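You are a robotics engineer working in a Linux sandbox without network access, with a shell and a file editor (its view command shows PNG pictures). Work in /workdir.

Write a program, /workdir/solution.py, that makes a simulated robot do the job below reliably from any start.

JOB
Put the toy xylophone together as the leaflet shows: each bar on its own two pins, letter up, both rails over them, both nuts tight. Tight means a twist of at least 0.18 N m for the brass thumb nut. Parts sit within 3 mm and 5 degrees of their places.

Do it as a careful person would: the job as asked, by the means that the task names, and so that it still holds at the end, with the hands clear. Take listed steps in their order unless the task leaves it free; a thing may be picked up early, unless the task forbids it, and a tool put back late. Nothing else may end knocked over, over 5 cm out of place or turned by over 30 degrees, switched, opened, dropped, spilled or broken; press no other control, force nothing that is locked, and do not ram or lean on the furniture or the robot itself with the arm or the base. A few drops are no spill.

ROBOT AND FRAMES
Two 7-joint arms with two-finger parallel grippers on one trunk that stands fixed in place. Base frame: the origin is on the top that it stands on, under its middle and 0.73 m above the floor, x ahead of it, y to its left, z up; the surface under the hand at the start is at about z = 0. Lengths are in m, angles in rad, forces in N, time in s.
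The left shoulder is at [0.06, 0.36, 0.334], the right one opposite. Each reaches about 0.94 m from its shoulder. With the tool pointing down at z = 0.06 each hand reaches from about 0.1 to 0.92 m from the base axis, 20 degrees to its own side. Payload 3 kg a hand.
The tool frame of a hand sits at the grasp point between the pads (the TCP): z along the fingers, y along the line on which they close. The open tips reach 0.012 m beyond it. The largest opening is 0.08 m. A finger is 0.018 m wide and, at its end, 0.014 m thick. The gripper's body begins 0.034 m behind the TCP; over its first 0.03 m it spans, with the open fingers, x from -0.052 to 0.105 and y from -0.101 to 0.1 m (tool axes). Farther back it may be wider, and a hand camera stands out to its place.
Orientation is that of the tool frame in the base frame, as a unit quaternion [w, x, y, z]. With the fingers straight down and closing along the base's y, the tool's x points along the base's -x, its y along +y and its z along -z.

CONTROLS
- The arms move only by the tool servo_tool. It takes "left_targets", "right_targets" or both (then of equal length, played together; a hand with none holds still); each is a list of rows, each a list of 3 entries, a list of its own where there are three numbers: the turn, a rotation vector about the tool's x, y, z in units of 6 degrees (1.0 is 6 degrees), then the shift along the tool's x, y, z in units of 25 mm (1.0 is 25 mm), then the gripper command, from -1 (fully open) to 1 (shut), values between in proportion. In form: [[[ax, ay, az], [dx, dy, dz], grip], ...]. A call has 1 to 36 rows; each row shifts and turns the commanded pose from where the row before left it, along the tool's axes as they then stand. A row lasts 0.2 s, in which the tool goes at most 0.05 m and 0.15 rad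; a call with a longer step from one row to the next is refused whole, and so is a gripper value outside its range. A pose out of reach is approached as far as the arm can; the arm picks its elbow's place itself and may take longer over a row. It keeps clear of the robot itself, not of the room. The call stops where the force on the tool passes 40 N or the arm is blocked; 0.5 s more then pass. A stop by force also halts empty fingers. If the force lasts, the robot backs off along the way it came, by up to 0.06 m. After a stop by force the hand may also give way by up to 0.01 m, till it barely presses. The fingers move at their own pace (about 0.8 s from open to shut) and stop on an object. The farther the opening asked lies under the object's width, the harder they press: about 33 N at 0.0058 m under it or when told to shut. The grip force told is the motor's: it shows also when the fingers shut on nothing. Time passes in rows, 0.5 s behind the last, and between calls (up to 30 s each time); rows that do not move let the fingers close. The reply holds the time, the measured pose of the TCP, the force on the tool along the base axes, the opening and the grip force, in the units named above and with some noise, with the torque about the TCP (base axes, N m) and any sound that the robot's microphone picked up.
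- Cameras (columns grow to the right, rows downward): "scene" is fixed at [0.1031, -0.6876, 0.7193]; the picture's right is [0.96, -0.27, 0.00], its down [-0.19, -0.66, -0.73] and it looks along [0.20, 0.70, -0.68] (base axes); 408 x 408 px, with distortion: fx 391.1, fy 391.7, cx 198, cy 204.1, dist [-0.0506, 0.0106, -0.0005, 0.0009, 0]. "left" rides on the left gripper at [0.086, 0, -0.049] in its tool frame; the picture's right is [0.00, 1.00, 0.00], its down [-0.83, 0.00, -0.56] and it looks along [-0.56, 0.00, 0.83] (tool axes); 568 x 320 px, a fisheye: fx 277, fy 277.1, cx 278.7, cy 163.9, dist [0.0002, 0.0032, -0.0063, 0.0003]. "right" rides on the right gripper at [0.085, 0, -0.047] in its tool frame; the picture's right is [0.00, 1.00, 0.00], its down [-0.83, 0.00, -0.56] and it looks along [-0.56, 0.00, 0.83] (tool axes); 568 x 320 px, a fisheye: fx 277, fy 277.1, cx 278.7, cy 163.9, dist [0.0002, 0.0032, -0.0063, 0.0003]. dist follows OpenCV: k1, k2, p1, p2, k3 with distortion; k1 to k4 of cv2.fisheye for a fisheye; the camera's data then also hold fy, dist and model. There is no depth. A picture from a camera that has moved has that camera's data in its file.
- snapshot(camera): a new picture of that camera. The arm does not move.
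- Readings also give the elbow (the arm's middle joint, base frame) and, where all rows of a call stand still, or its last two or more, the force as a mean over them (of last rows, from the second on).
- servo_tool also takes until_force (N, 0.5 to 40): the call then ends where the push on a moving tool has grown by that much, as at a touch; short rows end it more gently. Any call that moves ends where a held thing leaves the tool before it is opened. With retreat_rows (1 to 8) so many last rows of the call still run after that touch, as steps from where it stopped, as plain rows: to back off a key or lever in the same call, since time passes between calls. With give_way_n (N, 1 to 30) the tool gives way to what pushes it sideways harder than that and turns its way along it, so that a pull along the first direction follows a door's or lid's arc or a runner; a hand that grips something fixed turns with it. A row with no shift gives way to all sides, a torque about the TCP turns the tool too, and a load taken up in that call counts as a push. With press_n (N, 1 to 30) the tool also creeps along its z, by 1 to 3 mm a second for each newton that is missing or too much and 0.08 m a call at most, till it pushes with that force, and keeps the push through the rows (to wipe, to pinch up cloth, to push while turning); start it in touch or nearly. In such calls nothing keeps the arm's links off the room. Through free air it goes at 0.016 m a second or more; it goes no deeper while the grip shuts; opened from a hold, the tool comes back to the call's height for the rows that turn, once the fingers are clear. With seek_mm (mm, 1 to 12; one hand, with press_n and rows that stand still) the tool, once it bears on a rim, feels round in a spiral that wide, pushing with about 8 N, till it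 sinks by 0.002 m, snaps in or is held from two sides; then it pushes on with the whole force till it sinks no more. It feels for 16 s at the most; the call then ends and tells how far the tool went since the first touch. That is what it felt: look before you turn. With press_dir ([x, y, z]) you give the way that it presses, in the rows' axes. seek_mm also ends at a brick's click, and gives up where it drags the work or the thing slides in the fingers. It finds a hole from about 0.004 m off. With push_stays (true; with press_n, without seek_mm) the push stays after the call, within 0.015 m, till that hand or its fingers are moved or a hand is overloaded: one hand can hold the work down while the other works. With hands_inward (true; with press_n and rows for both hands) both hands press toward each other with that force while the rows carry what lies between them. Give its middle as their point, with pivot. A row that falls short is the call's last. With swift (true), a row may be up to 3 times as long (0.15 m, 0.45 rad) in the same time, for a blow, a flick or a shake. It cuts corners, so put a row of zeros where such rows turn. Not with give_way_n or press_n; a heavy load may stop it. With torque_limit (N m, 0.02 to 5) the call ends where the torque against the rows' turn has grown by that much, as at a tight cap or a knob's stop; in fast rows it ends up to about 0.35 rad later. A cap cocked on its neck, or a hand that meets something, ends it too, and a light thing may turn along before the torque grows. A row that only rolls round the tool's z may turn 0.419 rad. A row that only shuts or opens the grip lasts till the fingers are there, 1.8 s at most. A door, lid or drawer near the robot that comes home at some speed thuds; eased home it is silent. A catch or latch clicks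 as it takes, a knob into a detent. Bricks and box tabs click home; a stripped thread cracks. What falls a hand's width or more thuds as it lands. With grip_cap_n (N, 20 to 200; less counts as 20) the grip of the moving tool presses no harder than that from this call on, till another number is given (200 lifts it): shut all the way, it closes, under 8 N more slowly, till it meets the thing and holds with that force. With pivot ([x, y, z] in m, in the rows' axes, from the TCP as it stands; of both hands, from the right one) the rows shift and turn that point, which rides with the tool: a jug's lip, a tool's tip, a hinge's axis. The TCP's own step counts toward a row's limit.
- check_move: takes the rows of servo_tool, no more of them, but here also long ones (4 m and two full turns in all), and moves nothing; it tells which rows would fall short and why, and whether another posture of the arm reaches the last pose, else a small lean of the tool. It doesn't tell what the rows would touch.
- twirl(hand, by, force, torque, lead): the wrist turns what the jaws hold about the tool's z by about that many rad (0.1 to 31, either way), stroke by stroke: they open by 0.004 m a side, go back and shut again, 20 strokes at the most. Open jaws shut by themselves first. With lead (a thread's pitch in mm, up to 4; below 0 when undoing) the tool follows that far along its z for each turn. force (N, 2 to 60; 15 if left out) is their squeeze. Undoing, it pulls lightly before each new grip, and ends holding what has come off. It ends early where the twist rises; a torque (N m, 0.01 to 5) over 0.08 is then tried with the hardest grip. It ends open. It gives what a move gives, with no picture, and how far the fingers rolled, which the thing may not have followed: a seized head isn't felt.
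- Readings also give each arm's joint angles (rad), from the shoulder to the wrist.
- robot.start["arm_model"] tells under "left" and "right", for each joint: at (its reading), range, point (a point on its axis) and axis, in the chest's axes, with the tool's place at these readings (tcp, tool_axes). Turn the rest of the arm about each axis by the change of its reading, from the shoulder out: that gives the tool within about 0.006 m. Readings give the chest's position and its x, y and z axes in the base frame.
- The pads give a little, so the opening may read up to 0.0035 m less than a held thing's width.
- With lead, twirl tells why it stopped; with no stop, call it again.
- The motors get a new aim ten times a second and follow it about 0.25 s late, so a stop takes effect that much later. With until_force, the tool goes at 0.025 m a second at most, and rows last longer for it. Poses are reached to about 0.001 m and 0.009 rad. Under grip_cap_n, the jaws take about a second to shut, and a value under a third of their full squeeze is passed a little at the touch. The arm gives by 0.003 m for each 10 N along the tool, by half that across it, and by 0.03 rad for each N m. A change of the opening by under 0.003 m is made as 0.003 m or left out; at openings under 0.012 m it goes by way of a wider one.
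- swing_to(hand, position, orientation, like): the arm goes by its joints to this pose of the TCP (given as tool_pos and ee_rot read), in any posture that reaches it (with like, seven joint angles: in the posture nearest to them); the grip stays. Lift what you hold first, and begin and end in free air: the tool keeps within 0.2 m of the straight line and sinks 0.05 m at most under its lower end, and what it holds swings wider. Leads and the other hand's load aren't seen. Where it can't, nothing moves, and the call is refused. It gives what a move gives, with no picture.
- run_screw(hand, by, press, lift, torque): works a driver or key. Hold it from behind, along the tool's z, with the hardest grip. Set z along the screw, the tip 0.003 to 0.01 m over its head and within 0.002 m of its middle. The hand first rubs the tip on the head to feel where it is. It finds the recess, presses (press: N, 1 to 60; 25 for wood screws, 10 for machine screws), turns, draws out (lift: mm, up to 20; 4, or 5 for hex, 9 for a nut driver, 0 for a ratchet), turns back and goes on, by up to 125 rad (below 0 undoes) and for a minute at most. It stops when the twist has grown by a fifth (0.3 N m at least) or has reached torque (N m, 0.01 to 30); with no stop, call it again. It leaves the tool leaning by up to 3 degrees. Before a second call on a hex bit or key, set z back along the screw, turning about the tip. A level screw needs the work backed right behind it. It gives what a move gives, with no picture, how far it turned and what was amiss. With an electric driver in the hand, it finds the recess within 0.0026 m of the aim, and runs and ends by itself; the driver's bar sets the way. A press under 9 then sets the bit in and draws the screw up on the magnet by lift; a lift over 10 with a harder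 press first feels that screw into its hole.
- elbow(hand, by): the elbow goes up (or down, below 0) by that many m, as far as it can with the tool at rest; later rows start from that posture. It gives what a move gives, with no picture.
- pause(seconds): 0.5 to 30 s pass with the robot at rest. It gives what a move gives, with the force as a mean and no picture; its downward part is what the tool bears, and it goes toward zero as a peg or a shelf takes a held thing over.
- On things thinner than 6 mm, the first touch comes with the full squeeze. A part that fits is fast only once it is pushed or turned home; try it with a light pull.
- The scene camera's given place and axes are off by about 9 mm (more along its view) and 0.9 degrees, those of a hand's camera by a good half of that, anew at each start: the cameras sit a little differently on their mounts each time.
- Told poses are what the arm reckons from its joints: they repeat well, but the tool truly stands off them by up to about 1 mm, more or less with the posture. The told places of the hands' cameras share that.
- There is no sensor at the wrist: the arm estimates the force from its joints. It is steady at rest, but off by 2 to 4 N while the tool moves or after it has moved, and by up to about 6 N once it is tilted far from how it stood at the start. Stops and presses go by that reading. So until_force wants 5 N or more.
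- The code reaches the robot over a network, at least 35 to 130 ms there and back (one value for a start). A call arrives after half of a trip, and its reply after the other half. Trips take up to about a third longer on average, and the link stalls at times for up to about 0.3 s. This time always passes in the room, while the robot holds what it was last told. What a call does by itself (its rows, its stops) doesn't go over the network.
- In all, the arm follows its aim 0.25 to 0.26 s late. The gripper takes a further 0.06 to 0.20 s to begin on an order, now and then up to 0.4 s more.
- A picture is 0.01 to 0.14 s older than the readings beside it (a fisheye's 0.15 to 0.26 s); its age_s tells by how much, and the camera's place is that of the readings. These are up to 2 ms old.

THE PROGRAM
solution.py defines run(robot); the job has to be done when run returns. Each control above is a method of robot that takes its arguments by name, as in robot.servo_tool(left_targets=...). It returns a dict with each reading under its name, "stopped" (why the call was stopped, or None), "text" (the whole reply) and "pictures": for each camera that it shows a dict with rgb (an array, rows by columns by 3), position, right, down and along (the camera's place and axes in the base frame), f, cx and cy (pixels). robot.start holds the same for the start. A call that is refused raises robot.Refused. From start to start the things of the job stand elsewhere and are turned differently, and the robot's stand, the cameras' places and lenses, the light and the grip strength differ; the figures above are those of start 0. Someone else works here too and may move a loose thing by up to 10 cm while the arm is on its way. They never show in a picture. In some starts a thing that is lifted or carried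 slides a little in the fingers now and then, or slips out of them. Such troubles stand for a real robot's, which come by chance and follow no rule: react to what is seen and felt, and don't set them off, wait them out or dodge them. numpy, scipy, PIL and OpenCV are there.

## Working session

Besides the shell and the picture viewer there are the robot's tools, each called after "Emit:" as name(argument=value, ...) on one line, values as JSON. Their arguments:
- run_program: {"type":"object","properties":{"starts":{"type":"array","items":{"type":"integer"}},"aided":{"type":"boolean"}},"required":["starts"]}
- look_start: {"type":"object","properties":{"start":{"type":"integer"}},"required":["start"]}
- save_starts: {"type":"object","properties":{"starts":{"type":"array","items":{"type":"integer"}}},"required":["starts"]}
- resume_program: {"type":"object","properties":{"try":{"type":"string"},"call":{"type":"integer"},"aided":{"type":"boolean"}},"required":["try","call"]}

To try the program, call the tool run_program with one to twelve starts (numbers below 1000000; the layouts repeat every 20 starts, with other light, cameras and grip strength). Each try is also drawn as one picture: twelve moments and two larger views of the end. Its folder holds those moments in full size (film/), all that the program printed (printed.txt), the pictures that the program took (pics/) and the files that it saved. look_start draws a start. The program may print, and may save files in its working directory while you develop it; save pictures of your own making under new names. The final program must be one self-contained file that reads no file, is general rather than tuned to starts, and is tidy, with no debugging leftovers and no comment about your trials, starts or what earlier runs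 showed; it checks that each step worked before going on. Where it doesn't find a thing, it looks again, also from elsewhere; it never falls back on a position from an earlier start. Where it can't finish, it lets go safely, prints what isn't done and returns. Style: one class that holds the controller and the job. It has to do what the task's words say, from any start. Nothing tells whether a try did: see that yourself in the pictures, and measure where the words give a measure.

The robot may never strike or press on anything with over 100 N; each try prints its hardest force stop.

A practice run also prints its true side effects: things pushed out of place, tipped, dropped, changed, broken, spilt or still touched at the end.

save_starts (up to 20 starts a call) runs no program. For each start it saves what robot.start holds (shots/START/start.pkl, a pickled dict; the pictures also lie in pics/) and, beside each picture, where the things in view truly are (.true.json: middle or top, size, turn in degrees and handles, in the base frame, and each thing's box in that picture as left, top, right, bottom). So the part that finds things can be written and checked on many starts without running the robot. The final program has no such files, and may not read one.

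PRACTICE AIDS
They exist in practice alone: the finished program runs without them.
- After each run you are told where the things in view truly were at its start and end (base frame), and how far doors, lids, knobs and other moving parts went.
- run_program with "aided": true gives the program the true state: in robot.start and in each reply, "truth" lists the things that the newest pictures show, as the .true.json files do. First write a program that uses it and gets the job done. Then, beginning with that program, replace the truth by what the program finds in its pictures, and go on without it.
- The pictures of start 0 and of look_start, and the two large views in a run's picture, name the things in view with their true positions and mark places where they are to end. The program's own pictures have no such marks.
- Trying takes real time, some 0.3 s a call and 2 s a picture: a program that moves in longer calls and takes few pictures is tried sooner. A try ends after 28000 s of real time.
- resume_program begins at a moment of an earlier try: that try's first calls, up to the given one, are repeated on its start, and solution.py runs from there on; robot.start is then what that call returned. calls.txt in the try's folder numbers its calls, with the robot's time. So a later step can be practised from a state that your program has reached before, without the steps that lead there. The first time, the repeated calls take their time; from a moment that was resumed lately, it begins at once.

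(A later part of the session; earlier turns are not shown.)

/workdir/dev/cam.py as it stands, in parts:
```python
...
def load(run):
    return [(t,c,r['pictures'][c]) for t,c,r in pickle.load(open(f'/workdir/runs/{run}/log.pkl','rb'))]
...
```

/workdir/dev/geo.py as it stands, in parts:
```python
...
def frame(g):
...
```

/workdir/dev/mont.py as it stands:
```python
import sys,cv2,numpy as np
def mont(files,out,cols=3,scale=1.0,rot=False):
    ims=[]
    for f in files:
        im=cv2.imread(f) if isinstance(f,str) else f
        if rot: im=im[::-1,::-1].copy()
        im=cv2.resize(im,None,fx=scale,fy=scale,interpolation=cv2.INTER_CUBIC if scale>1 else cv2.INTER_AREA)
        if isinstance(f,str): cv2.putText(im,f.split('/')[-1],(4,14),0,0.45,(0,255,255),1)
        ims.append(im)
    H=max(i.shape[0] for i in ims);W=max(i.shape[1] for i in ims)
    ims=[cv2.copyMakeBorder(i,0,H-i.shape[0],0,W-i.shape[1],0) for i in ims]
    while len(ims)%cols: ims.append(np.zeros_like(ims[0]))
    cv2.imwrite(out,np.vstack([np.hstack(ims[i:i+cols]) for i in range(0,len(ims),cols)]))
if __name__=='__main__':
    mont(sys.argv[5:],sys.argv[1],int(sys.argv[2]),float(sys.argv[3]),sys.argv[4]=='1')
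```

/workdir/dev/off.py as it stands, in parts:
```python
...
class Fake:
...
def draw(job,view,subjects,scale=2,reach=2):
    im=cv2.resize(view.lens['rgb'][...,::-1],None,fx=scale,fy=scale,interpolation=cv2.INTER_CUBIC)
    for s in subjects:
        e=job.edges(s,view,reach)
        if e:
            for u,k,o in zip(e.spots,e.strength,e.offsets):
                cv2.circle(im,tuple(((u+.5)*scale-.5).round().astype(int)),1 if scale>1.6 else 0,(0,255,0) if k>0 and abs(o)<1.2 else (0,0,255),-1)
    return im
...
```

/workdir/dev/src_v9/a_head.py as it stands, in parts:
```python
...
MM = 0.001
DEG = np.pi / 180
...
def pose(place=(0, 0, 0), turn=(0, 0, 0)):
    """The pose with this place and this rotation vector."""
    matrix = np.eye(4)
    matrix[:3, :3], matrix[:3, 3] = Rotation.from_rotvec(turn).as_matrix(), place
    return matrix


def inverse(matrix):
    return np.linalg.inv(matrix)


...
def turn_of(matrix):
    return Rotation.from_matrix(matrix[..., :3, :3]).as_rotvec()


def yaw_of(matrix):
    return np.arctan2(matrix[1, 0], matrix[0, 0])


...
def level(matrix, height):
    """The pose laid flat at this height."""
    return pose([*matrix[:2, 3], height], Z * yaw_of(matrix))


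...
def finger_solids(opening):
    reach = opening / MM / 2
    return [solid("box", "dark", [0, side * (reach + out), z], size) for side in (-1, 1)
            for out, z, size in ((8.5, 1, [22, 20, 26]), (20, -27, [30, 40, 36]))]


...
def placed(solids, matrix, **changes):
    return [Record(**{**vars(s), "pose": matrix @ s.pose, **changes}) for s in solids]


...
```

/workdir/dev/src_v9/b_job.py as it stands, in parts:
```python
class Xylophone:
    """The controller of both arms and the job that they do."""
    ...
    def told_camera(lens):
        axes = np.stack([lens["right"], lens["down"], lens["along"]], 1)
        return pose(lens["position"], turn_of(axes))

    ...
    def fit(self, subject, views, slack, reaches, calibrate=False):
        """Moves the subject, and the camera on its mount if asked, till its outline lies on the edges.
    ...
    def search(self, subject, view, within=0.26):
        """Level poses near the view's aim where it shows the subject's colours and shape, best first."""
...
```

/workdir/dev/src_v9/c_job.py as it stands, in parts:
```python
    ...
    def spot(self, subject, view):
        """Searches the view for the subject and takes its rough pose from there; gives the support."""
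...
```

```bash
cd /workdir/dev; cat src/d_job.py; sed -n 330,460p src/c_job.py; cat ../runs/045_start112/pics/004_left.json; cat wrap.py
```

```text
    # ------------------------------------------------------------ putting together

    @staticmethod
    def held_squarely(part, within=12 * DEG):
        """Whether the part can go on its pins as it is held."""
        return tilt_of(DOWNWARD @ part.in_hand) < within and abs(part.in_hand[0, 3]) < 0.06

    def line_up(self, hand, part):
        """Brings the load just over its pins; gives the tool's pose that would seat it, or None."""
        turns = {"bar": (0,), "rail": (0, 180), "nut": range(0, 360, 60)}[part.kind]
        seats = [part.seat @ pose(turn=Z * turn * DEG) for turn in turns]
        goals = [level(self.frame.pose, 0) @ seat @ inverse(part.in_hand) for seat in seats]
        index = self.travel(hand, goals, HOVER - goals[0][2, 3])
        if index is None:
            return None
        for gap in (15 * MM, 6 * MM, 2.5 * MM):
            view = self.snap(hand)
            if not self.holds(hand):
                return None
            if self.follow_load(hand, view) and not self.held_squarely(part):
                return None
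            if not self.follow_frame(view):
                self.locate(self.frame)
                return None
            goal = self.frame.pose @ seats[index] @ inverse(part.in_hand)
            if not self.slide(hand, raised(goal, part.entry + gap), **GENTLY):
                return None
        return goal

    def thread_on(self, hand, part, seated):
        """Lowers the load over its pins, and feels for a nut's stud; True if it has gone on."""
        self.slide(hand, raised(seated, part.drop), step=0.002, until_force=7)
        low_enough = seated[2, 3] + part.drop + 3 * MM
        if part.kind == "nut" and self.tool(hand)[2, 3] > low_enough and self.holds(hand):
            self.call("servo_tool", **{hand + "_targets": [[[0, 0, 0], [0, 0, 0], 1.0]] * 5}, press_n=6, seek_mm=2)
        return self.tool(hand)[2, 3] < low_enough

    def place(self, hand, part):
        """Leaves the load on its pins; False if it is lost on the way or has to be set down instead."""
        for _ in range(4):
            seated = self.line_up(hand, part)
            gone_on = seated is not None and self.thread_on(hand, part, seated)
            if gone_on or not self.holds(hand):
                self.let_go(hand)
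                return gone_on
            if not self.held_squarely(part):
                break
        self.set_down(hand)
        return False

    def is_seated(self, part, above=0.0):
        """Whether the part was last seen on its pins, right down or up to so much higher.

        Beside its pins a part is off by far more than is allowed for the arms' errors here.
        """
        off = inverse(self.frame.pose @ part.seat) @ part.pose
        half = part.solids[0].half[0] * (part.kind != "nut")
        ends = carry(off, np.outer([-1, 1], X) * half)
        aside, up = np.hypot(np.abs(ends[:, 0]) - half, ends[:, 1]), ends[:, 2]
        square = tilt_of(off) < 20 * DEG or part.kind == "nut" and part.turned > 0      # its thread holds it so
        return square and aside.max() < 7 * MM and np.abs(up - up.clip(0, above)).max() < 3.5 * MM

    def check_seat(self, part, view):
        """Finds where a part is that should be on its pins in this view."""
        if not self.follow_frame(view):
            self.locate(self.frame)
        last, part.pose = part.pose, self.frame.pose @ part.seat
        if not (self.follow(part, view) and self.is_seated(part, part.drop * part.loose)):
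            part.pose = last
            self.refind(part)

    def stroke(self, hand, nut, angle, **feel):
        """Grips a nut on its stud afresh and turns it; False if the fingers don't find it there.

        The hand bears down on it, so that the frame can't turn along. The squeeze is so light that
        the fingers slip round a tight nut and spare its thread.
        """
        self.set_jaws(hand, nut.width + 12 * MM)
        lacking = angle + 0.6 - self.room_to_roll(hand)
        if lacking > 0:
            self.roll(hand, -lacking, 0.4)
        grip = pose((self.frame.pose @ nut.seat)[:3, 3], Z * (yaw_of(self.tool(hand)) + np.pi)) @ top_grip(nut)
        if not self.slide(hand, grip, **GENTLY):
            return False
        self.set_jaws(hand, 0, squeeze=20)
        if abs(self.now[hand + "_opening"] - nut.width) > 2 * MM:
            return False
        self.slide(hand, raised(self.tool(hand), -2.5 * MM))
        before = self.tool(hand)
        self.roll(hand, angle, min(0.2, angle / 10), **feel)
        nut.turned += (yaw_of(before) - yaw_of(self.tool(hand)) + 0.5) % (2 * np.pi) - 0.5
        return True

    def tighten(self, nut):
        """Screws a nut down its whole thread and on, till two strokes running end on their twist."""
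        seat, firm = level(self.frame.pose, 0) @ nut.seat, 0
        hand = self.hand_for(seat[:3, 3])
        goals = [seat @ pose(turn=Z * turn * DEG) @ top_grip(nut) for turn in (0, 90, 180, 270)]
        if self.travel(hand, goals, HOVER - goals[0][2, 3]) is None:
            return
        for _ in range(24 * self.follow_frame(self.snap(hand))):
            free = THREAD - nut.turned
            feel = {"torque_limit": TIGHT} if free < -0.8 else {}
            if firm == 2 or not self.stroke(hand, nut, np.clip(free - 0.4, 0.7, 4.2), **feel):
                break
            firm = firm + 1 if "torque" in (self.now["stopped"] or "") else 0
        nut.loose, nut.pose = firm < 2, self.frame.pose @ nut.seat
        self.set_jaws(hand, nut.width + 12 * MM)
        self.rise(hand)
        self.check_seat(nut, self.snap(hand))

    def mark(self, part, done):
        """Parts that are done count as pieces of the frame."""
        part.done, bare = done, make_frame()
        if done:
            part.on_frame = level(inverse(self.frame.pose) @ part.pose, 0)
            part.on_frame[:3, 3] = part.seat[:3, 3] + (part.on_frame - part.seat)[:3, 3].clip(-MM, MM) * [1, 1, 0]
        self.frame.solids, self.frame.looks = bare.solids, bare.looks
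        for piece in (piece for piece in self.parts if piece.done):
            self.frame.solids += placed([s for s in piece.solids if s.kind != "mouth"], piece.on_frame, trust=0.25)
            self.frame.looks |= piece.looks

    def put_on(self, part):
        """Brings a part to its place, however it lies, and makes it fast if it is a nut."""
        if part.pose is None:
            self.locate(part)
        elif part.loose:
            self.refind(part)
        for _ in range(20):
            if self.is_seated(part) and not part.loose:
                self.mark(part, True)
                return
            if part.kind == "nut" and self.is_seated(part, part.drop):
                self.tighten(part)
                continue
            hand, part.loose, part.turned = self.pick(part), part.kind == "nut", 0.0
            if hand and not self.held_squarely(part, (4 if part.kind == "nut" else 12) * DEG):
                self.set_down(self.turn_over(hand) if part.in_hand[2, 2] > 0.96 else hand)
            elif hand and self.place(hand, part):
                self.check_seat(part, self.snap(hand))
                continue
            self.refind(part)
            if not hand:
                self.make_room(part)
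            if part.kind == "rail":
                self.inspect(self.bars)
        raise RuntimeError(f"the {part.name} can't be brought to its place")

    def inspect(self, parts):
        """Looks the frame over and puts back any of these parts that has left its place."""
        view = None
        for part in parts:
            middle = carry(self.frame.pose, 0.04 * Z)
            view = view or self.look(self.hand_for(middle), middle, 0.17, np.arange(90, 360, 180)
                                     + yaw_of(self.frame.pose) / DEG)
            if view is None:
                raise RuntimeError("the frame is out of the hands' sight")
            self.mark(part, False)
            part.pose = self.frame.pose @ part.on_frame
            self.check_seat(part, view)
            view = view if self.is_seated(part) else None
            self.put_on(part)

    def assemble(self):
        self.locate(self.frame)
        for hand in SIDES:
            self.calibrate(hand)
        self.frame.home = self.frame.pose
        self.find_leaflet()
        for parts, sought in ((self.bars, self.bars + self.rails), (self.rails, self.rails), (self.nuts, self.nuts)):
            self.survey([part for part in sought if part.pose is None])
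            for part in parts:
                self.put_on(part)
            self.inspect(parts)

    def clear_hands(self):
        for hand in SIDES:
            self.set_down(hand)
        for hand in SIDES:
            self.set_jaws(hand, 0.04)
            self.park(hand)
        for homeward in (True, False, False, True):
            if self.holds(hand) and not down and not (homeward and part.kind == "nut"):
                places = [part.home] if homeward else self.clearings(hand, part)
                down = self.holds(hand) and self.lower(hand, places)
        if self.holds(hand) and not down:
            self.slide(hand, raised(self.tool(hand), TIP - self.tool(hand)[2, 3]), **GENTLY)
        self.let_go(hand)

    def turn_over(self, giver):
        """Passes the upside-down load to the other hand, which takes it by its top; gives the holder."""
        part, taker = self.load[giver], self.other(giver)
        offer = pose([0.34, 0, 0.2], X * SIDES[giver] * np.pi / 2) @ pose(turn=Z * SIDES[giver] * np.pi / 2)
        if self.travel(giver, [offer]) is None or not self.follow_load(giver, self.snap(giver)):
            return giver
        if part.kind == "nut":
            quarter = yaw_of(inverse(part.in_hand)) + np.pi / 2
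            grips = [pose(turn=Z * quarter) @ top_grip(part)]
        else:
            held_at = inverse(part.in_hand)[0, 3]
            grips = [top_grip(part, held_at - np.copysign(0.026, held_at))]
        goals = [part.pose @ grips[0] @ turn for turn in (AS_IT_IS, HALF_TURN)]
        self.set_jaws(taker, part.width + 14 * MM)
        back = pose(-0.14 * Z)
        index = self.travel(taker, [goal @ back for goal in goals])
        if index is None or not self.holds(giver):
            return giver
        goal = goals[index]
        if self.slide(taker, goal @ pose(-0.03 * Z)) and self.slide(taker, goal, **GENTLY):
            self.set_jaws(taker, 0)
            if -5 * MM < self.now[taker + "_opening"] - part.width < 3 * MM:
                self.load[giver], self.load[taker], part.in_hand = None, part, inverse(goal) @ part.pose
                giver, taker = taker, giver
        self.set_jaws(taker, part.width + 14 * MM)
        self.slide(taker, self.tool(taker) @ back)
        self.park(taker)
        return giver

{"position": [0.306, 0.0103, 0.3403], "right": [0.0009, 1.0, 0.0031], "down": [0.9696, -0.0016, 0.2447], "along": [0.2447, 0.0028, -0.9696], "f": 277.0, "cx": 278.7, "cy": 163.9, "fy": 277.1, "dist": [0.0002, 0.0032, -0.0063, 0.0003], "model": "fisheye", "age_s": 0.179}

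# ---- dev harness
Unfinished=RuntimeError
import pickle as _pk, functools as _ft, traceback as _tb, time as _tm
np.set_printoptions(precision=1,suppress=True,linewidth=220)
_out=None
def log(*a):
    global _out
    if _out is None: _out=open('out.txt','w')
    print(*a,file=_out,flush=True)
def _p(T): return None if T is None else f'{T[:3,3]*1000} r{turn_of(T)/DEG}'
class _Tap:
    def __init__(s,r): s._r=r; s.seen={}; s.handled=set(); s.moves=[]
    def __getattr__(s,k): return getattr(s._r,k)
    def snapshot(s,**a):
        r=s._r.snapshot(**a)
        t=r.get('truth'); t=t.get('things',t) if isinstance(t,dict) else t
        s.truth=t
        for x in t or []:
            if 'centre' not in x: continue
            n=x['name']; c=np.array(x['centre']); old=s.seen.setdefault(n,[]); twin=2 if ('rail' in n or 'thumb' in n) else 1
            d=[np.linalg.norm(c-o[0]) for o in old]; k=int(np.argmin(d)) if d else None
            if k is None or d[k]>0.03 and len(old)<twin: old.append((c,x.get('yaw',0))); continue
            dy=(x.get('yaw',0)-old[k][1]+90)%180-90
            if twin==1 and (d[k]>0.0035 or abs(dy)>2.5 and 'nut' not in n) and not any(h.split()[0] in n for h in s.handled) and not ('bar' in n and abs(c[2]-0.036)<0.002): log('      MOVED',n,old[k],c.round(3).tolist(),x.get('yaw'),x.get('tilt')); s.moves.append(n.split()[-1]+f' {d[k]*1000:.0f}mm {dy:.0f}deg')
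            old[k]=(c,x.get('yaw',0))
        s.handled={p.name for p in s.job.load.values() if p}
        w=getattr(s.job,'watch','nut').split()[0]
        if t: log('      TRUTH',[(x['name'].split()[-1],x['centre'],x['tilt'],x['yaw']) for x in t if w in x['name'] and 'tilt' in x or 'frame' in x['name']])
        return r
class Dev(Xylophone):
    def __init__(s,robot):
        super().__init__(_Tap(robot)); s.robot.job=s; s.swings=[]; s.views=[]; s.fits=[]; s.n=0; s.depth=0; s.truth={}
    def call(s,control,**a):
        if s.now['time']>getattr(s,'cap',2600): s.cap=1e9; raise Unfinished('time cap')
        s.n+=1; s.robot.handled|={p.name for p in s.load.values() if p}
        try: ok=super().call(control,**a)
        except Exception as e: control=='swing_to' or log('  '*s.depth,'REFUSED',control,str(e)[:200]); raise
        if not ok: log('  '*s.depth,'STOP',control,s.now['stopped'][:110])
        for k in list(s.now):
            if not k.startswith(('left_','right_','chest','pictures','text','arm_model','truth','time','head pan','left joints','right joints','stops so far')) and k!='stopped' and k.startswith('stopped in'): s.now.pop(k)
            elif not k.startswith(('left_','right_','chest','pictures','text','arm_model','truth','time','head pan','left joints','right joints','stops so far')) and k!='stopped': log('  '*s.depth,'NOTE',k,s.now.pop(k))
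        return ok
    def snap(s,hand,aim=None):
        v=super().snap(hand,aim); s.n+=1; v.id=len(s.views); v.n=s.n; v.opening=s.now[hand+'_opening']; v.q=s.posture(hand); s.views.append(v); return v
    def fit(s,subject,views,slack,reaches,calibrate=False):
        before=subject.pose; part=s.load[views[0].hand]
        rec=dict(name=subject.name,before=before,views=[v.id for v in views],slack=slack,reaches=reaches,mount=dict(s.mount),frame=s.frame.pose,solids=list(s.frame.solids),load=part and (part.name,part.in_hand))
        a=super().fit(subject,views,slack,reaches,calibrate); rec.update(after=subject.pose,support=a); s.fits.append(rec)
        if calibrate or a>0.55 or reaches[0]>8: log('  '*s.depth,f'fit#{len(s.fits)-1} v{views[0].id}',subject.name,f'{a:.2f}',_p(subject.pose),'d',_p(inverse(before)@subject.pose), ('mount '+_p(s.mount[views[0].hand])) if calibrate else '')
        return a
    def slide(s,hand,goal,step=0.02,**feel):
        ok=super().slide(hand,goal,step,**feel); t=s.tool(hand)
        log('  '*s.depth,'slide',ok,goal[:3,3]*1000,'err',(t[:3,3]-goal[:3,3])*1000,np.round(turn_of(t@inverse(goal))/DEG,2).tolist(),'F',s.now[hand+'_wrist_force'],'op',s.now[hand+'_opening'],'q',s.posture(hand))
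        return ok
    def travel(s,hand,goals,depth=0.0,dislike=None):
        n=s.n; t=_tm.process_time(); i=super().travel(hand,goals,depth,dislike)
        log('  '*s.depth,'travel',hand,i,s.tool(hand)[:3,3]*1000,'q',s.posture(hand),'risk',s.risk(hand,s.posture(hand)[None])[0],'calls',s.n-n,f'cpu {_tm.process_time()-t:.1f}')
        return i
    def swing(s,hand,q,splits=2):
        q0=s.posture(hand); path=np.linspace(q0,q,21); T,P,A=forward(s.arms[hand],path); tl=np.degrees(np.arccos(np.clip(-T[:,2,2],-1,1))); line=np.linspace(T[0,:3,3],T[-1,:3,3],21)
        ok=super().swing(hand,q,splits); err=np.abs(s.posture(hand)-q).max()
        if ok and np.abs(s.posture(hand)-q0).max()>0:
            room=s.gaps(hand,np.linspace(q0,s.posture(hand),21),CLEAR)[0]; s.swings.append((s.n,hand,q0,q,s.posture(hand),s.load[hand] and s.load[hand].name,room))
            if np.any((room.min(1)<[-0.004,-0.01,0.012,0.005,0])&(room.min(1)<room[:,[0,-1]].min(1)-0.003)): log('  '*s.depth,'NEAR',hand,room.min(1)*1000,s.load[hand] and s.load[hand].name)
        if not ok or err>0.25 or getattr(s,'verbose',0):
            if splits==2: log('  '*s.depth,'swing',int(ok),f'tilt {tl[0]:.0f} {tl.max():.0f} {tl[-1]:.0f} rot {np.linalg.norm(turn_of(inverse(T[0])@T[-1]))/DEG:.0f} z {T[0,2,3]:.2f} {T[:,2,3].min():.2f} {T[-1,2,3]:.2f} dev {np.linalg.norm(T[:,:3,3]-line,axis=1).max():.2f}',q0,q-q0,T[-1,:3,3]*1000,f'err {err:.2f}')
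        return ok
    def roll(s,hand,angle,step,**feel):
        y=yaw_of(s.tool(hand)); ok=super().roll(hand,angle,step,**feel)
        if angle>0: log('  '*s.depth,'ROLL',angle,feel,f'went {((y-yaw_of(s.tool(hand)))/DEG+20)%360-20:.0f}',s.tool(hand)[:3,3]*1000,'F',s.now[hand+'_wrist_force'],'grip',s.now[hand+'_grasp_force'],'q',s.posture(hand))
        return ok
    def save(s):
        _pk.dump(dict(swings=s.swings,leaflet=s.leaflet.pose,views=s.views,fits=s.fits,start=s.robot.start,mount=s.mount),open('log.pkl','wb'))
def _traced(name):
    f=getattr(Xylophone,name)
    def g(s,*a,**k):
        if name in('put_on','pick','measure'): s.watch=a[0].name
        log('  '*s.depth+f'>{name}',*[getattr(x,'name',x if isinstance(x,str) else '') for x in a],f't={s.now["time"]} n={s.n}'); s.depth+=1
        try: r=f(s,*a,**k)
        finally: s.depth-=1
        if r is None or isinstance(r,(bool,str,np.bool_)): log('  '*s.depth+f'<{name}',r)
        return r
    setattr(Dev,name,g)
for _n in 'draw_frame make_room lower reach_for locate calibrate survey pick place line_up check_seat put_on measure set_down tighten turn_over inspect'.split():
    if hasattr(Xylophone,_n): _traced(_n)
def run(robot):
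    job=resumed(robot,RESUME) if 'RESUME' in globals() else Dev(robot)
    try: main(job)
    except Exception: log(_tb.format_exc()); print(_tb.format_exc()[-150:])
    finally: job.save()
    print('done:',[p.name.split()[0] for p in job.bars+job.rails+job.nuts if p.done],'t',job.now['time'],'calls',job.n,'pics',len(job.views),'cpu',round(_tm.process_time()),job.robot.moves[:8])
import glob as _glob
def resumed(robot,run):
    if isinstance(run,dict): run=run[min(run,key=lambda t:abs(t-robot.start['time']))]
    D=_pk.load(open(_glob.glob(f'/workdir/runs/{run}*/log.pkl')[0],'rb'))
    st={**D['start'],**{k:v for k,v in robot.start.items() if k!='pictures'}}
    class W:
        start=D['start']; Refused=robot.Refused
        def __getattr__(s,k): return getattr(robot,k)
    job=Dev(W()); job.now=st; job.mount=D['mount']; job.D=D
    return job

def restore(job):
    """frame pose and pieces as of the last fit before the resumed moment"""
    vs=job.D['views']; fs=[f for f in job.D['fits'] if f['name']=='frame' and vs[f['views'][0]].lens.get('t',None) is None and vs[f['views'][0]].n<=job.resume_n]
    f=fs[-1]; job.frame.pose=f['after']; job.frame.solids=f['solids']; job.frame.looks=job.frame.looks|{s.stuff for s in f['solids'] if s.trust<1}
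    job.leaflet.pose=pose([0.49,0.01,0])
```

Emit:
save_starts(starts=[112])

```text
shots/112: start.pkl, pics/000_scene.true.json, pics/000_right.true.json, pics/000_left.true.json
```

```bash
cd /workdir/dev; cat t32.py; grep -n "LOOKOUTS\|^REST\|^HOVER\|^CLEAR\|^LEEWAY" src/a_head.py; cat ../runs/045_start112/printed.txt; cat ../runs/045_start113/printed.txt; cat ../runs/045_start116/printed.txt; grep -v "s swing_to$\|s pause$\|s snapshot$\|s servo_tool$" ../runs/045_start113/calls.txt | head; wc -l ../runs/045_*/calls.txt
```

```text
import cv2,glob,sys
from mont import mont
run,a,b=sys.argv[1],float(sys.argv[2]),float(sys.argv[3]); step=int(sys.argv[4]) if len(sys.argv)>4 else 1
f=sorted((p for p in glob.glob(f'/workdir/runs/{run}/pics/*.png') if not p.split('/')[-1].startswith('000')),key=lambda p:int(p.split('/')[-1].split('_')[0]))
T=[float(l.split()[1]) for l in open(f'/workdir/runs/{run}/calls.txt') if 'snapshot' in l]
print(len(f),len(T))
ims=[]
for i,(p,t) in enumerate(zip(f,T)):
    if a<=t<=b and i%step==0:
        im=cv2.resize(cv2.imread(p),None,fx=0.6,fy=0.6,interpolation=cv2.INTER_AREA); cv2.putText(im,f'{t:.0f} '+p.split('/')[-1][:-4],(5,16),0,0.5,(0,255,255),1); ims.append(im)
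mont(ims[:40],'/tmp/a.png',5,1)
20:HOVER = 0.115               # the TCP's height from which the hand goes down
21:CLEAR = 0.078               # the height above which a hand or its load is clear of the toy
24:LEEWAY = 39 * MM            # how far from its place the frame may be drawn
29:LOOKOUTS = [(0.36, 0.01), (0.33, 0.3), (0.33, -0.3), (0.2, -0.1), (0.2, 0.1), (0.46, 0.25), (0.46, -0.25),
471:REST = np.array([-0.15, -0.45, 0, 2.45, 0, 1.15, -0.15])
Stopped: the left camera's pictures don't agree with the frame. Not done: red bar, orange bar, yellow bar, green bar, teal bar, blue bar, purple bar, pink bar, keeper rail, keeper rail, thumb nut, thumb nut.
The xylophone is put together.
The xylophone is put together.
   759 ../runs/045_start110/calls.txt
   746 ../runs/045_start111/calls.txt
    38 ../runs/045_start112/calls.txt
   727 ../runs/045_start113/calls.txt
   748 ../runs/045_start114/calls.txt
   834 ../runs/045_start115/calls.txt
  1242 ../runs/045_start116/calls.txt
   753 ../runs/045_start117/calls.txt
   835 ../runs/045_start118/calls.txt
   742 ../runs/045_start119/calls.txt
   805 ../runs/045_start41/calls.txt
  8229 total
```

```bash
cd /workdir/dev; cat > t35.py <<'E'
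from off import *
import json,os
from PIL import Image
def load_views(job,run,names):
    V=[]
    for n in names:
        lens=json.load(open(f'/workdir/runs/{run}/pics/{n}.json')); lens['rgb']=np.array(Image.open(f'/workdir/runs/{run}/pics/{n}.png').convert('RGB'))
        hand=n.split('_')[1]; told=job.told_camera(lens); tool=told@inverse(job.camera_in_tool[hand])
        V.append(Record(hand=hand,lens=lens,told=told,tool=tool,aim=None,fingers=placed(finger_solids(0.08),tool)))
    return V
def P(T): return f'{T[:3,3]*1000} yaw {yaw_of(T)/DEG:.1f}'
if __name__=='__main__':
    st=pickle.load(open('/workdir/shots/112/start.pkl','rb'))
    job=Xylophone(Fake(st))
    V=load_views(job,'045_start112',['004_left','009_left','013_left','017_left','021_left','025_left','029_left','035_right','039_right','043_right'])
    V[0].aim=np.array([0.36,0.01,0.02])
    for g in job.search(job.frame,V[0]):
        job.frame.pose=g.pose; s=job.fit(job.frame,[V[0]],(8,8,10,1,1,3),(8,6,4,3,2)); print(round(g.score,2),P(g.pose),round(s,2),P(job.frame.pose))
    print(job.spot(job.frame,V[0]),P(job.frame.pose)); ims=[draw(job,V[0],[job.frame],1.5)]
    job.frame.pose=level(job.frame.pose,0)
    print(job.fit(job.frame,V[1:7],(8, 8, 0.1, 0.1, 0.1, 3),(18, 15, 12, 10, 7, 5, 5, 4, 3, 3), calibrate=True),P(job.frame.pose),job.mount['left'][:3,3]*1000,turn_of(job.mount['left'])/DEG)
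    ims+=[draw(job,v,[job.frame],1.5) for v in V[1:4]]
    mont(ims,'/tmp/a.png',2,1)
E
python3 t35.py; cat ../shots/112/pics/000_scene.true.json | head -c 1500
```

```text
0.45 [247.5 -45.    0. ] yaw -90.0 0.78 [246.13 -41.91  -3.48] yaw -88.8
0.4 [247.5 -30.    0. ] yaw -90.0 0.77 [246.13 -41.86  -3.43] yaw -88.8
0.33 [247.5 -15.    0. ] yaw -90.0 0.25 [247.83  -9.58   9.45] yaw -89.0
0.3 [250. -60.   0.] yaw -87.0 0.03 [245.29 -59.87 -10.99] yaw -88.8
0.29 [247.5  -0.    0. ] yaw -90.0 0.21 [249.63   1.56  18.73] yaw -88.9
0.27 [250. -75.   0.] yaw -87.0 0.27 [244.84 -75.7  -15.95] yaw -88.7
0.25 [247.5 -90.    0. ] yaw -90.0 0.06 [243.55 -92.68 -23.85] yaw -88.5
0.23 [315. -45.   0.] yaw 90.0 0.34 [315.8  -40.69  -3.73] yaw 91.1
0.7795819448821235 [246.13 -41.91  -3.48] yaw -88.8
0.4037935284092627 [253.45 -43.88  -0.  ] yaw -89.4 [-2.1   6.15 -4.87] [-0.35  0.16  0.56]
{"time_s": 0.0, "things": [{"name": "xylophone frame", "centre": [0.26, -0.039, 0.035], "size": [0.313, 0.16, 0.069], "yaw": -89.0, "tilt": 0, "foot_top_z": [0.0, 0.069], "box": [167, 192, 230, 222]}, {"name": "blue tone bar", "centre": [0.242, 0.16, 0.021], "size": [0.024, 0.115, 0.009], "yaw": -90.0, "tilt": 0, "foot_top_z": [0.016, 0.025], "box": [155, 199, 161, 222]}, {"name": "red tone bar", "centre": [0.242, 0.21, 0.021], "size": [0.024, 0.151, 0.009], "yaw": -90.0, "tilt": 0, "foot_top_z": [0.016, 0.025], "box": [145, 196, 151, 226]}, {"name": "pink tone bar", "centre": [0.242, 0.26, 0.021], "size": [0.024, 0.101, 0.009], "yaw": -90.0, "tilt": 0, "foot_top_z": [0.016, 0.025], "box": [135, 201, 142, 221]}, {"name": "yellow tone bar", "centre": [0.242, 0.31, 0.021], "size": [0.024, 0.137, 0.009], "yaw": -90.0, "tilt": 0, "foot_top_z": [0.016, 0.025], "box": [124, 199, 132, 226]}, {"name": "keeper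 rail", "centre": [0.299, 0.36, 0.021], "size": [0.31, 0.016, 0.009], "yaw": 0.0, "tilt": 0, "foot_top_z": [0.016, 0.025], "box": [114, 175, 124, 232]}, {"name": "green tone bar", "centre": [0.234, -0.248, 0.021], "size": [0.024, 0.13, 0.009], "yaw": -93.0, "tilt": 0, "foot_top_z": [0.016, 0.025], "box": [236, 194, 244, 220]}, {"name": "purple tone bar", "centre": [0.231, -0.298, 0.021], "size": [0.024, 0.108, 0.009], "yaw": -93.0, "tilt": 0, "foot_top_z": [0.016, 0.025], "box": [246, 197, 254, 217]}, {"name": "orange tone bar", "centre": [0.228, -0.348, 0.021], "size": [0.024, 0
```

View /tmp/a.png

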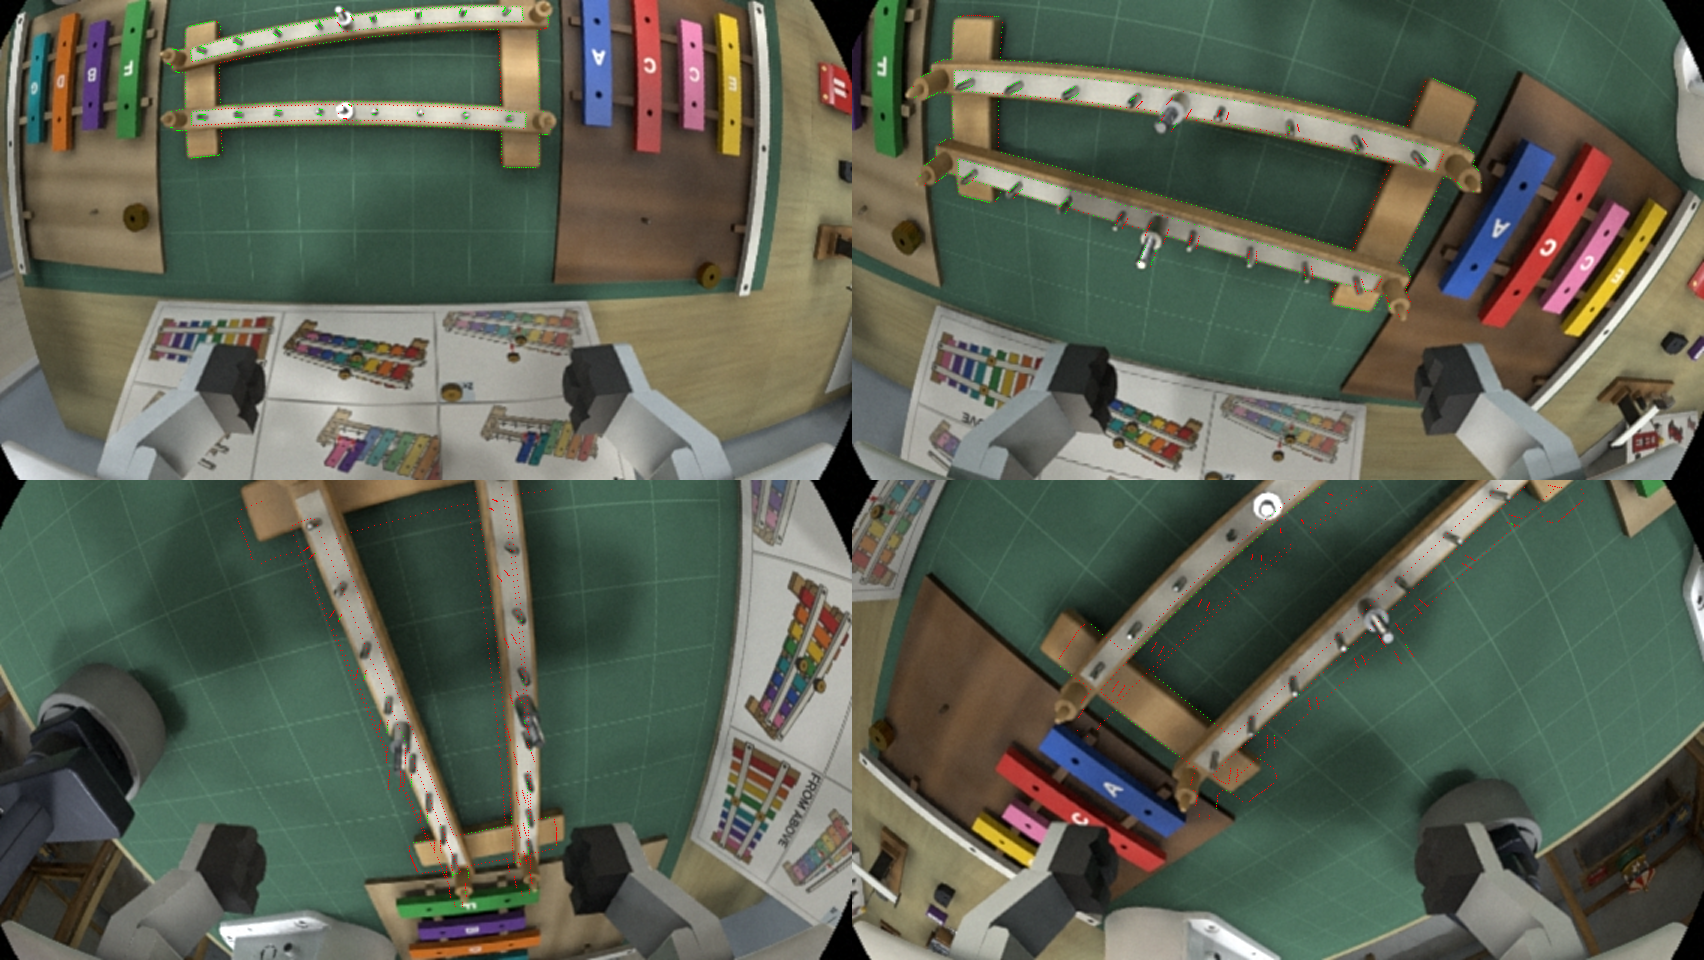

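```bash
cd /workdir/dev; cat > t36.py <<'E'
from t35 import *
st=pickle.load(open('/workdir/shots/112/start.pkl','rb'))
job=Xylophone(Fake(st))
V=load_views(job,'045_start112',['004_left','009_left','013_left','017_left','021_left','025_left','029_left'])
V[0].aim=np.array([0.36,0.01,0.02]); job.spot(job.frame,V[0]); F=level(job.frame.pose,0)
for R in [(18,15,12,10,7,5,5,4,3,3),(30,26,22,18,15,12,10,7,5,5,4,3,3),(40,34,28,22,18,15,12,10,7,5,5,4,3,3),(18,18,18,18,18,15,12,10,7,5,5,4,3,3)]:
    job.frame.pose=F; job.mount['left']=np.eye(4); t=time.time()
    print(R,job.fit(job.frame,V[1:7],(8, 8, 0.1, 0.1, 0.1, 3),R, calibrate=True),P(job.frame.pose),job.mount['left'][:3,3]*1000,turn_of(job.mount['left'])/DEG,time.time()-t)
job.mount['left']=np.eye(4)
for v in V[1:]:
    v.aim=F[:3,3]; job.frame.pose=F; t=time.time(); s=job.spot(job.frame,v); print(round(s,2),P(job.frame.pose),time.time()-t)
E
python3 t36.py; grep -n "def find_edges" -A32 src/a_head.py; ls ../runs | grep -c .; ls ../shots; nproc
```

```text
(18, 15, 12, 10, 7, 5, 5, 4, 3, 3) 0.4037935284092627 [253.45 -43.88  -0.  ] yaw -89.4 [-2.1   6.15 -4.87] [-0.35  0.16  0.56] 1.896164894104004
(30, 26, 22, 18, 15, 12, 10, 7, 5, 5, 4, 3, 3) 0.8815974654392102 [260.9  -40.23  -0.  ] yaw -88.9 [ 1.25 12.96 -0.32] [-0.26  0.13  0.04] 2.558228015899658
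(40, 34, 28, 22, 18, 15, 12, 10, 7, 5, 5, 4, 3, 3) 0.8815756790337115 [260.9  -40.23  -0.  ] yaw -88.9 [ 1.25 12.96 -0.32] [-0.26  0.13  0.04] 3.1292357444763184
(18, 18, 18, 18, 18, 15, 12, 10, 7, 5, 5, 4, 3, 3) 0.8815933593687834 [260.9  -40.23  -0.  ] yaw -88.9 [ 1.25 12.96 -0.32] [-0.26  0.13  0.04] 2.81154465675354
0.9 [250.37 -45.36  -8.28] yaw -88.9 1.3648359775543213
0.89 [261.76 -28.86  -7.68] yaw -89.0 1.0383353233337402
0.87 [270.61 -46.77  -7.3 ] yaw -89.0 1.3124816417694092
0.86 [268.62 -48.62  -7.71] yaw -89.0 0.9113616943359375
0.89 [264.87 -29.62  -7.24] yaw -89.0 1.1332566738128662
0.88 [249.59 -42.29  -8.29] yaw -88.9 1.2748167514801025
392:def find_edges(lens, spots, normals, contrasts, reach):
393-    """The offset along each normal of the likeliest edge within reach, and its strength."""
394-    steps = np.arange(-reach - 3, reach + 4)
395-    strip = spots[:, None] + steps[:, None] * normals[:, None]
396-    sideways = (normals[:, ::-1] * [1, -1])[:, None]
397-    rgb = sum(colours_at(lens, strip + k * sideways) for k in (-1, 0, 1)) / 3
398-    slope, tone = np.linalg.norm(rgb[:, 2:] - rgb[:, :-2], axis=2), tone_of(rgb)
399-    fitting = np.clip(2.5 * np.einsum("nsk,nk->ns", tone[:, 1:-5] - tone[:, 5:-1], contrasts), 0, 1)
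400-    before, here, after = slope[:, 1:-3], slope[:, 2:-2], slope[:, 3:-1]
401-    score = ((here >= before) & (here > after)) * fitting * here / (here + 15)
402-    score *= np.exp(-0.5 * (steps[3:-3] / (0.7 * reach)) ** 2)
403-    offsets = steps[3:-3] + 0.5 * (before - after) / np.minimum(before - 2 * here + after, -1e-6)
404-    best = np.arange(len(spots)), score.argmax(1)
405-    return np.where(score[best] > 0.12, offsets[best], 0), np.where(score[best] > 0.12, score[best], 0)
406-
407-
408-def attitudes(part, cloud):
409-    """Poses that the part may have if it fills this cloud of points."""
410-    middle, half = cloud.mean(0), part.solids[0].half[0]
411-    if part.kind == "nut":
412-        return [pose(middle - 2 * MM * Z, Z * yaw * DEG) @ pose(turn=Y * tilt * DEG) @ pose(-2.5 * MM * Z)
413-                for tilt, yaw in [(0, 0), (180, 0), *product((41, 90), range(0, 360, 30))]]
414-    core = cloud
415-    for _ in range(4):
416-        middle = core.mean(0)
417-        axis = np.linalg.svd(core - middle, full_matrices=False)[2][0]
418-        apart = np.linalg.norm(np.cross(cloud - middle, axis), axis=1)
419-        core = cloud[apart <= np.percentile(apart, 70)]
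420-    first, last = np.percentile((core - middle) @ axis, (0.5, 99.5))
421-    along = pose(middle, Z * np.arctan2(axis[1], axis[0])) @ pose(turn=-Y * np.arcsin(axis[2]))
422-    return [along @ pose(X * shift, X * roll * DEG) for shift in ((first + last) / 2, first + half, last - half)
423-            for roll in (0, 30, -30, 60, -60, 90)]
424-
116
0
1
10
11
112
12
13
14
15
16
17
18
19
2
3
4
5
6
7
8
9
2
```

```bash
cd /workdir/dev; cat > t37.py <<'E'
from t35 import *
import sys
st=pickle.load(open('/workdir/shots/112/start.pkl','rb'))
job=Xylophone(Fake(st)); rng=np.random.default_rng(int(sys.argv[1]))
S={'old':(18,15,12,10,7,5,5,4,3,3),'mid':(30,26,22,18,15,12,10,7,5,5,4,3,3),'big':(42,36,30,26,22,18,15,12,10,7,5,5,4,3,3)}
for run in sys.argv[2:]:
    names=sorted(os.path.basename(p)[:-4] for p in glob.glob(f'/workdir/runs/{run}/pics/*.png') if int(os.path.basename(p).split('_')[0]) in range(1,32))
    V=load_views(job,run,names[:7]); h=V[1].hand
    if any(v.hand!=h for v in V): print(run,'mixed'); continue
    V[0].aim=np.array([0.36,0.01,0.02]); job.mount[h]=np.eye(4); job.spot(job.frame,V[0]); job.frame.pose=level(job.frame.pose,0)
    s=job.fit(job.frame,V[1:7],(8,8,0.1,0.1,0.1,3),S['big'],calibrate=True); M=job.mount[h]; F=job.frame.pose
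    print(run,round(s,2),M[:3,3]*1000,turn_of(M)/DEG,flush=True)
    true=[v.told@M for v in V]
    for size in (12,16,20,26):
        a=rng.uniform(0,2*np.pi); E=pose(np.array([np.cos(a),np.sin(a),rng.normal(0,0.5)])*size*MM,rng.normal(0,0.5,3)*DEG)
        for v,t in zip(V,true): v.told=t@inverse(E)
        job.mount[h]=np.eye(4); s0=job.spot(job.frame,V[0]); F0=level(job.frame.pose,0); out=[]
        for k,R in S.items():
            job.frame.pose=F0; job.mount[h]=np.eye(4)
            s=job.fit(job.frame,V[1:7],(8,8,0.1,0.1,0.1,3),R,calibrate=True)
            out.append(f'{k} {s:.2f} {np.linalg.norm(job.frame.pose[:3,3]-F[:3,3])*1000:.1f}')
        print('   ',size,E[:3,3]*1000,round(s0,2),out,flush=True)
E
export OMP_NUM_THREADS=1 OPENBLAS_NUM_THREADS=1
(python3 t37.py 1 045_start110 045_start111 045_start112 045_start113 045_start114 > /tmp/o1 2>&1 &  python3 t37.py 2 045_start115 045_start116 045_start117 045_start118 045_start119 > /tmp/o2 2>&1; wait); cat /tmp/o1 /tmp/o2
```

```text
045_start110 0.9 [2.33 1.48 7.08] [-0.15 -0.02  0.39]
    12 [-11.97  -0.89   4.93] 0.82 ['old 0.45 8.7', 'mid 0.90 0.0', 'big 0.90 0.0']
    16 [-14.18   7.41  -4.3 ] 0.83 ['old 0.45 8.7', 'mid 0.90 0.0', 'big 0.90 0.0']
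    20 [  0.44 -20.     5.47] 0.81 ['old 0.43 9.7', 'mid 0.90 0.0', 'big 0.90 0.0']
    26 [-24.9    7.49   0.52] 0.82 ['old 0.40 28.8', 'mid 0.39 31.7', 'big 0.39 31.9']
045_start111 0.89 [-4.13 -2.72 -6.75] [-0.22  0.24 -0.12]
    12 [  0.03 -12.    -1.65] 0.8 ['old 0.89 0.0', 'mid 0.89 0.0', 'big 0.89 0.0']
    16 [ -2.52 -15.8   -1.4 ] 0.79 ['old 0.30 9.3', 'mid 0.89 0.0', 'big 0.89 0.0']
    20 [ 14.93  13.31 -11.12] 0.78 ['old 0.26 31.8', 'mid 0.22 34.5', 'big 0.11 22.8']
    26 [25.2   6.4  -6.68] 0.79 ['old 0.26 32.2', 'mid 0.26 33.2', 'big 0.25 33.1']
045_start112 0.88 [ 1.25 12.96 -0.32] [-0.26  0.13  0.04]
    12 [ 7.21 -9.59 -4.1 ] 0.78 ['old 0.88 0.0', 'mid 0.88 0.0', 'big 0.88 0.0']
    16 [-15.96  -1.09   0.28] 0.78 ['old 0.49 9.4', 'mid 0.88 0.0', 'big 0.88 0.0']
    20 [  4.62 -19.46  -8.18] 0.79 ['old 0.37 16.1', 'mid 0.88 0.0', 'big 0.88 0.0']
    26 [ 15.96 -20.52  11.89] 0.78 ['old 0.38 15.1', 'mid 0.88 0.0', 'big 0.88 0.0']
045_start113 0.88 [ 0.17 -0.07  5.6 ] [-0.68  0.42  0.7 ]
    12 [11.99  0.53  1.64] 0.8 ['old 0.87 0.0', 'mid 0.87 0.0', 'big 0.87 0.0']
    16 [ 3.47 15.62  1.88] 0.81 ['old 0.37 8.1', 'mid 0.87 0.0', 'big 0.87 0.0']
    20 [-19.88   2.23  -2.98] 0.8 ['old 0.44 9.5', 'mid 0.88 0.0', 'big 0.88 0.0']
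    26 [-12.03 -23.05  -4.49] 0.81 ['old 0.42 19.0', 'mid 0.42 19.3', 'big 0.42 19.5']
045_start114 0.9 [-6.67  1.09  3.06] [ 0.41 -0.2  -0.24]
    12 [ 0.34 12.    1.16] 0.75 ['old 0.36 7.5', 'mid 0.90 0.0', 'big 0.90 0.0']
    16 [  7.31 -14.23  -5.12] 0.76 ['old 0.41 9.5', 'mid 0.90 0.0', 'big 0.90 0.0']
    20 [ 8.68 18.02  2.56] 0.75 ['old 0.31 18.2', 'mid 0.36 14.3', 'big 0.60 2.7']
    26 [20.45 16.05 -1.8 ] 0.75 ['old 0.36 18.0', 'mid 0.38 11.1', 'big 0.38 11.5']
045_start115 0.91 [-0.14 -1.68 -9.16] [-0.47 -0.06 -0.11]
    12 [-0.87 11.97 -3.14] 0.77 ['old 0.24 8.7', 'mid 0.91 0.0', 'big 0.91 0.0']
    16 [ -2.15 -15.86  -2.6 ] 0.77 ['old 0.27 9.9', 'mid 0.91 0.0', 'big 0.91 0.0']
    20 [-18.49  -7.63  -3.11] 0.78 ['old 0.27 14.2', 'mid 0.91 0.0', 'big 0.91 0.0']
    26 [-17.42 -19.31   7.09] 0.77 ['old 0.26 17.1', 'mid 0.26 11.8', 'big 0.91 0.0']
045_start116 0.91 [ 1.28  3.23 -3.45] [-0.2  -0.15  0.44]
    12 [-6.8   9.88  1.13] 0.74 ['old 0.91 0.0', 'mid 0.91 0.0', 'big 0.91 0.0']
    16 [14.22 -7.33 16.45] 0.77 ['old 0.91 0.0', 'mid 0.91 0.0', 'big 0.91 0.0']
    20 [ 5.95 19.09  1.29] 0.73 ['old 0.25 16.2', 'mid 0.91 0.0', 'big 0.91 0.0']
    26 [-21.64  14.41  -2.21] 0.73 ['old 0.21 26.7', 'mid 0.09 22.3', 'big 0.14 16.5']
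045_start117 0.92 [-0.97  3.51  0.34] [-0.07  0.57 -0.72]
    12 [ 9.35 -7.52 10.81] 0.8 ['old 0.91 0.0', 'mid 0.91 0.0', 'big 0.91 0.0']
    16 [-8.49 13.56 -1.88] 0.8 ['old 0.39 9.2', 'mid 0.92 0.0', 'big 0.92 0.0']
    20 [ -5.95 -19.1  -14.19] 0.78 ['old 0.32 19.8', 'mid 0.33 23.3', 'big 0.08 26.7']
    26 [25.65 -4.28 30.87] 0.8 ['old 0.37 18.8', 'mid 0.91 0.0', 'big 0.91 0.0']
045_start118 0.9 [-3.49  0.79 -1.21] [ 0.08 -0.46  0.43]
    12 [ 5.66 10.58 -1.18] 0.72 ['old 0.90 0.0', 'mid 0.90 0.0', 'big 0.90 0.0']
    16 [ 12.98   9.36 -12.24] 0.78 ['old 0.37 16.8', 'mid 0.41 8.8', 'big 0.90 0.0']
    20 [18.47 -7.67 -0.09] 0.74 ['old 0.48 9.1', 'mid 0.90 0.0', 'big 0.90 0.0']
    26 [ 25.37  -5.71 -11.51] 0.72 ['old 0.42 22.4', 'mid 0.43 15.2', 'big 0.90 0.0']
045_start119 0.89 [ 2.6   1.36 -3.91] [ 0.24 -0.24 -0.24]
    12 [-3.43 11.5  -4.14] 0.7 ['old 0.89 0.0', 'mid 0.89 0.0', 'big 0.89 0.0']
    16 [15.97  0.99 -7.24] 0.72 ['old 0.44 8.6', 'mid 0.89 0.0', 'big 0.89 0.0']
    20 [-8.33 18.18 -6.68] 0.72 ['old 0.41 8.6', 'mid 0.89 0.0', 'big 0.89 0.0']
    26 [25.98  1.11 -5.65] 0.72 ['old 0.45 12.5', 'mid 0.89 0.0', 'big 0.89 0.0']
```

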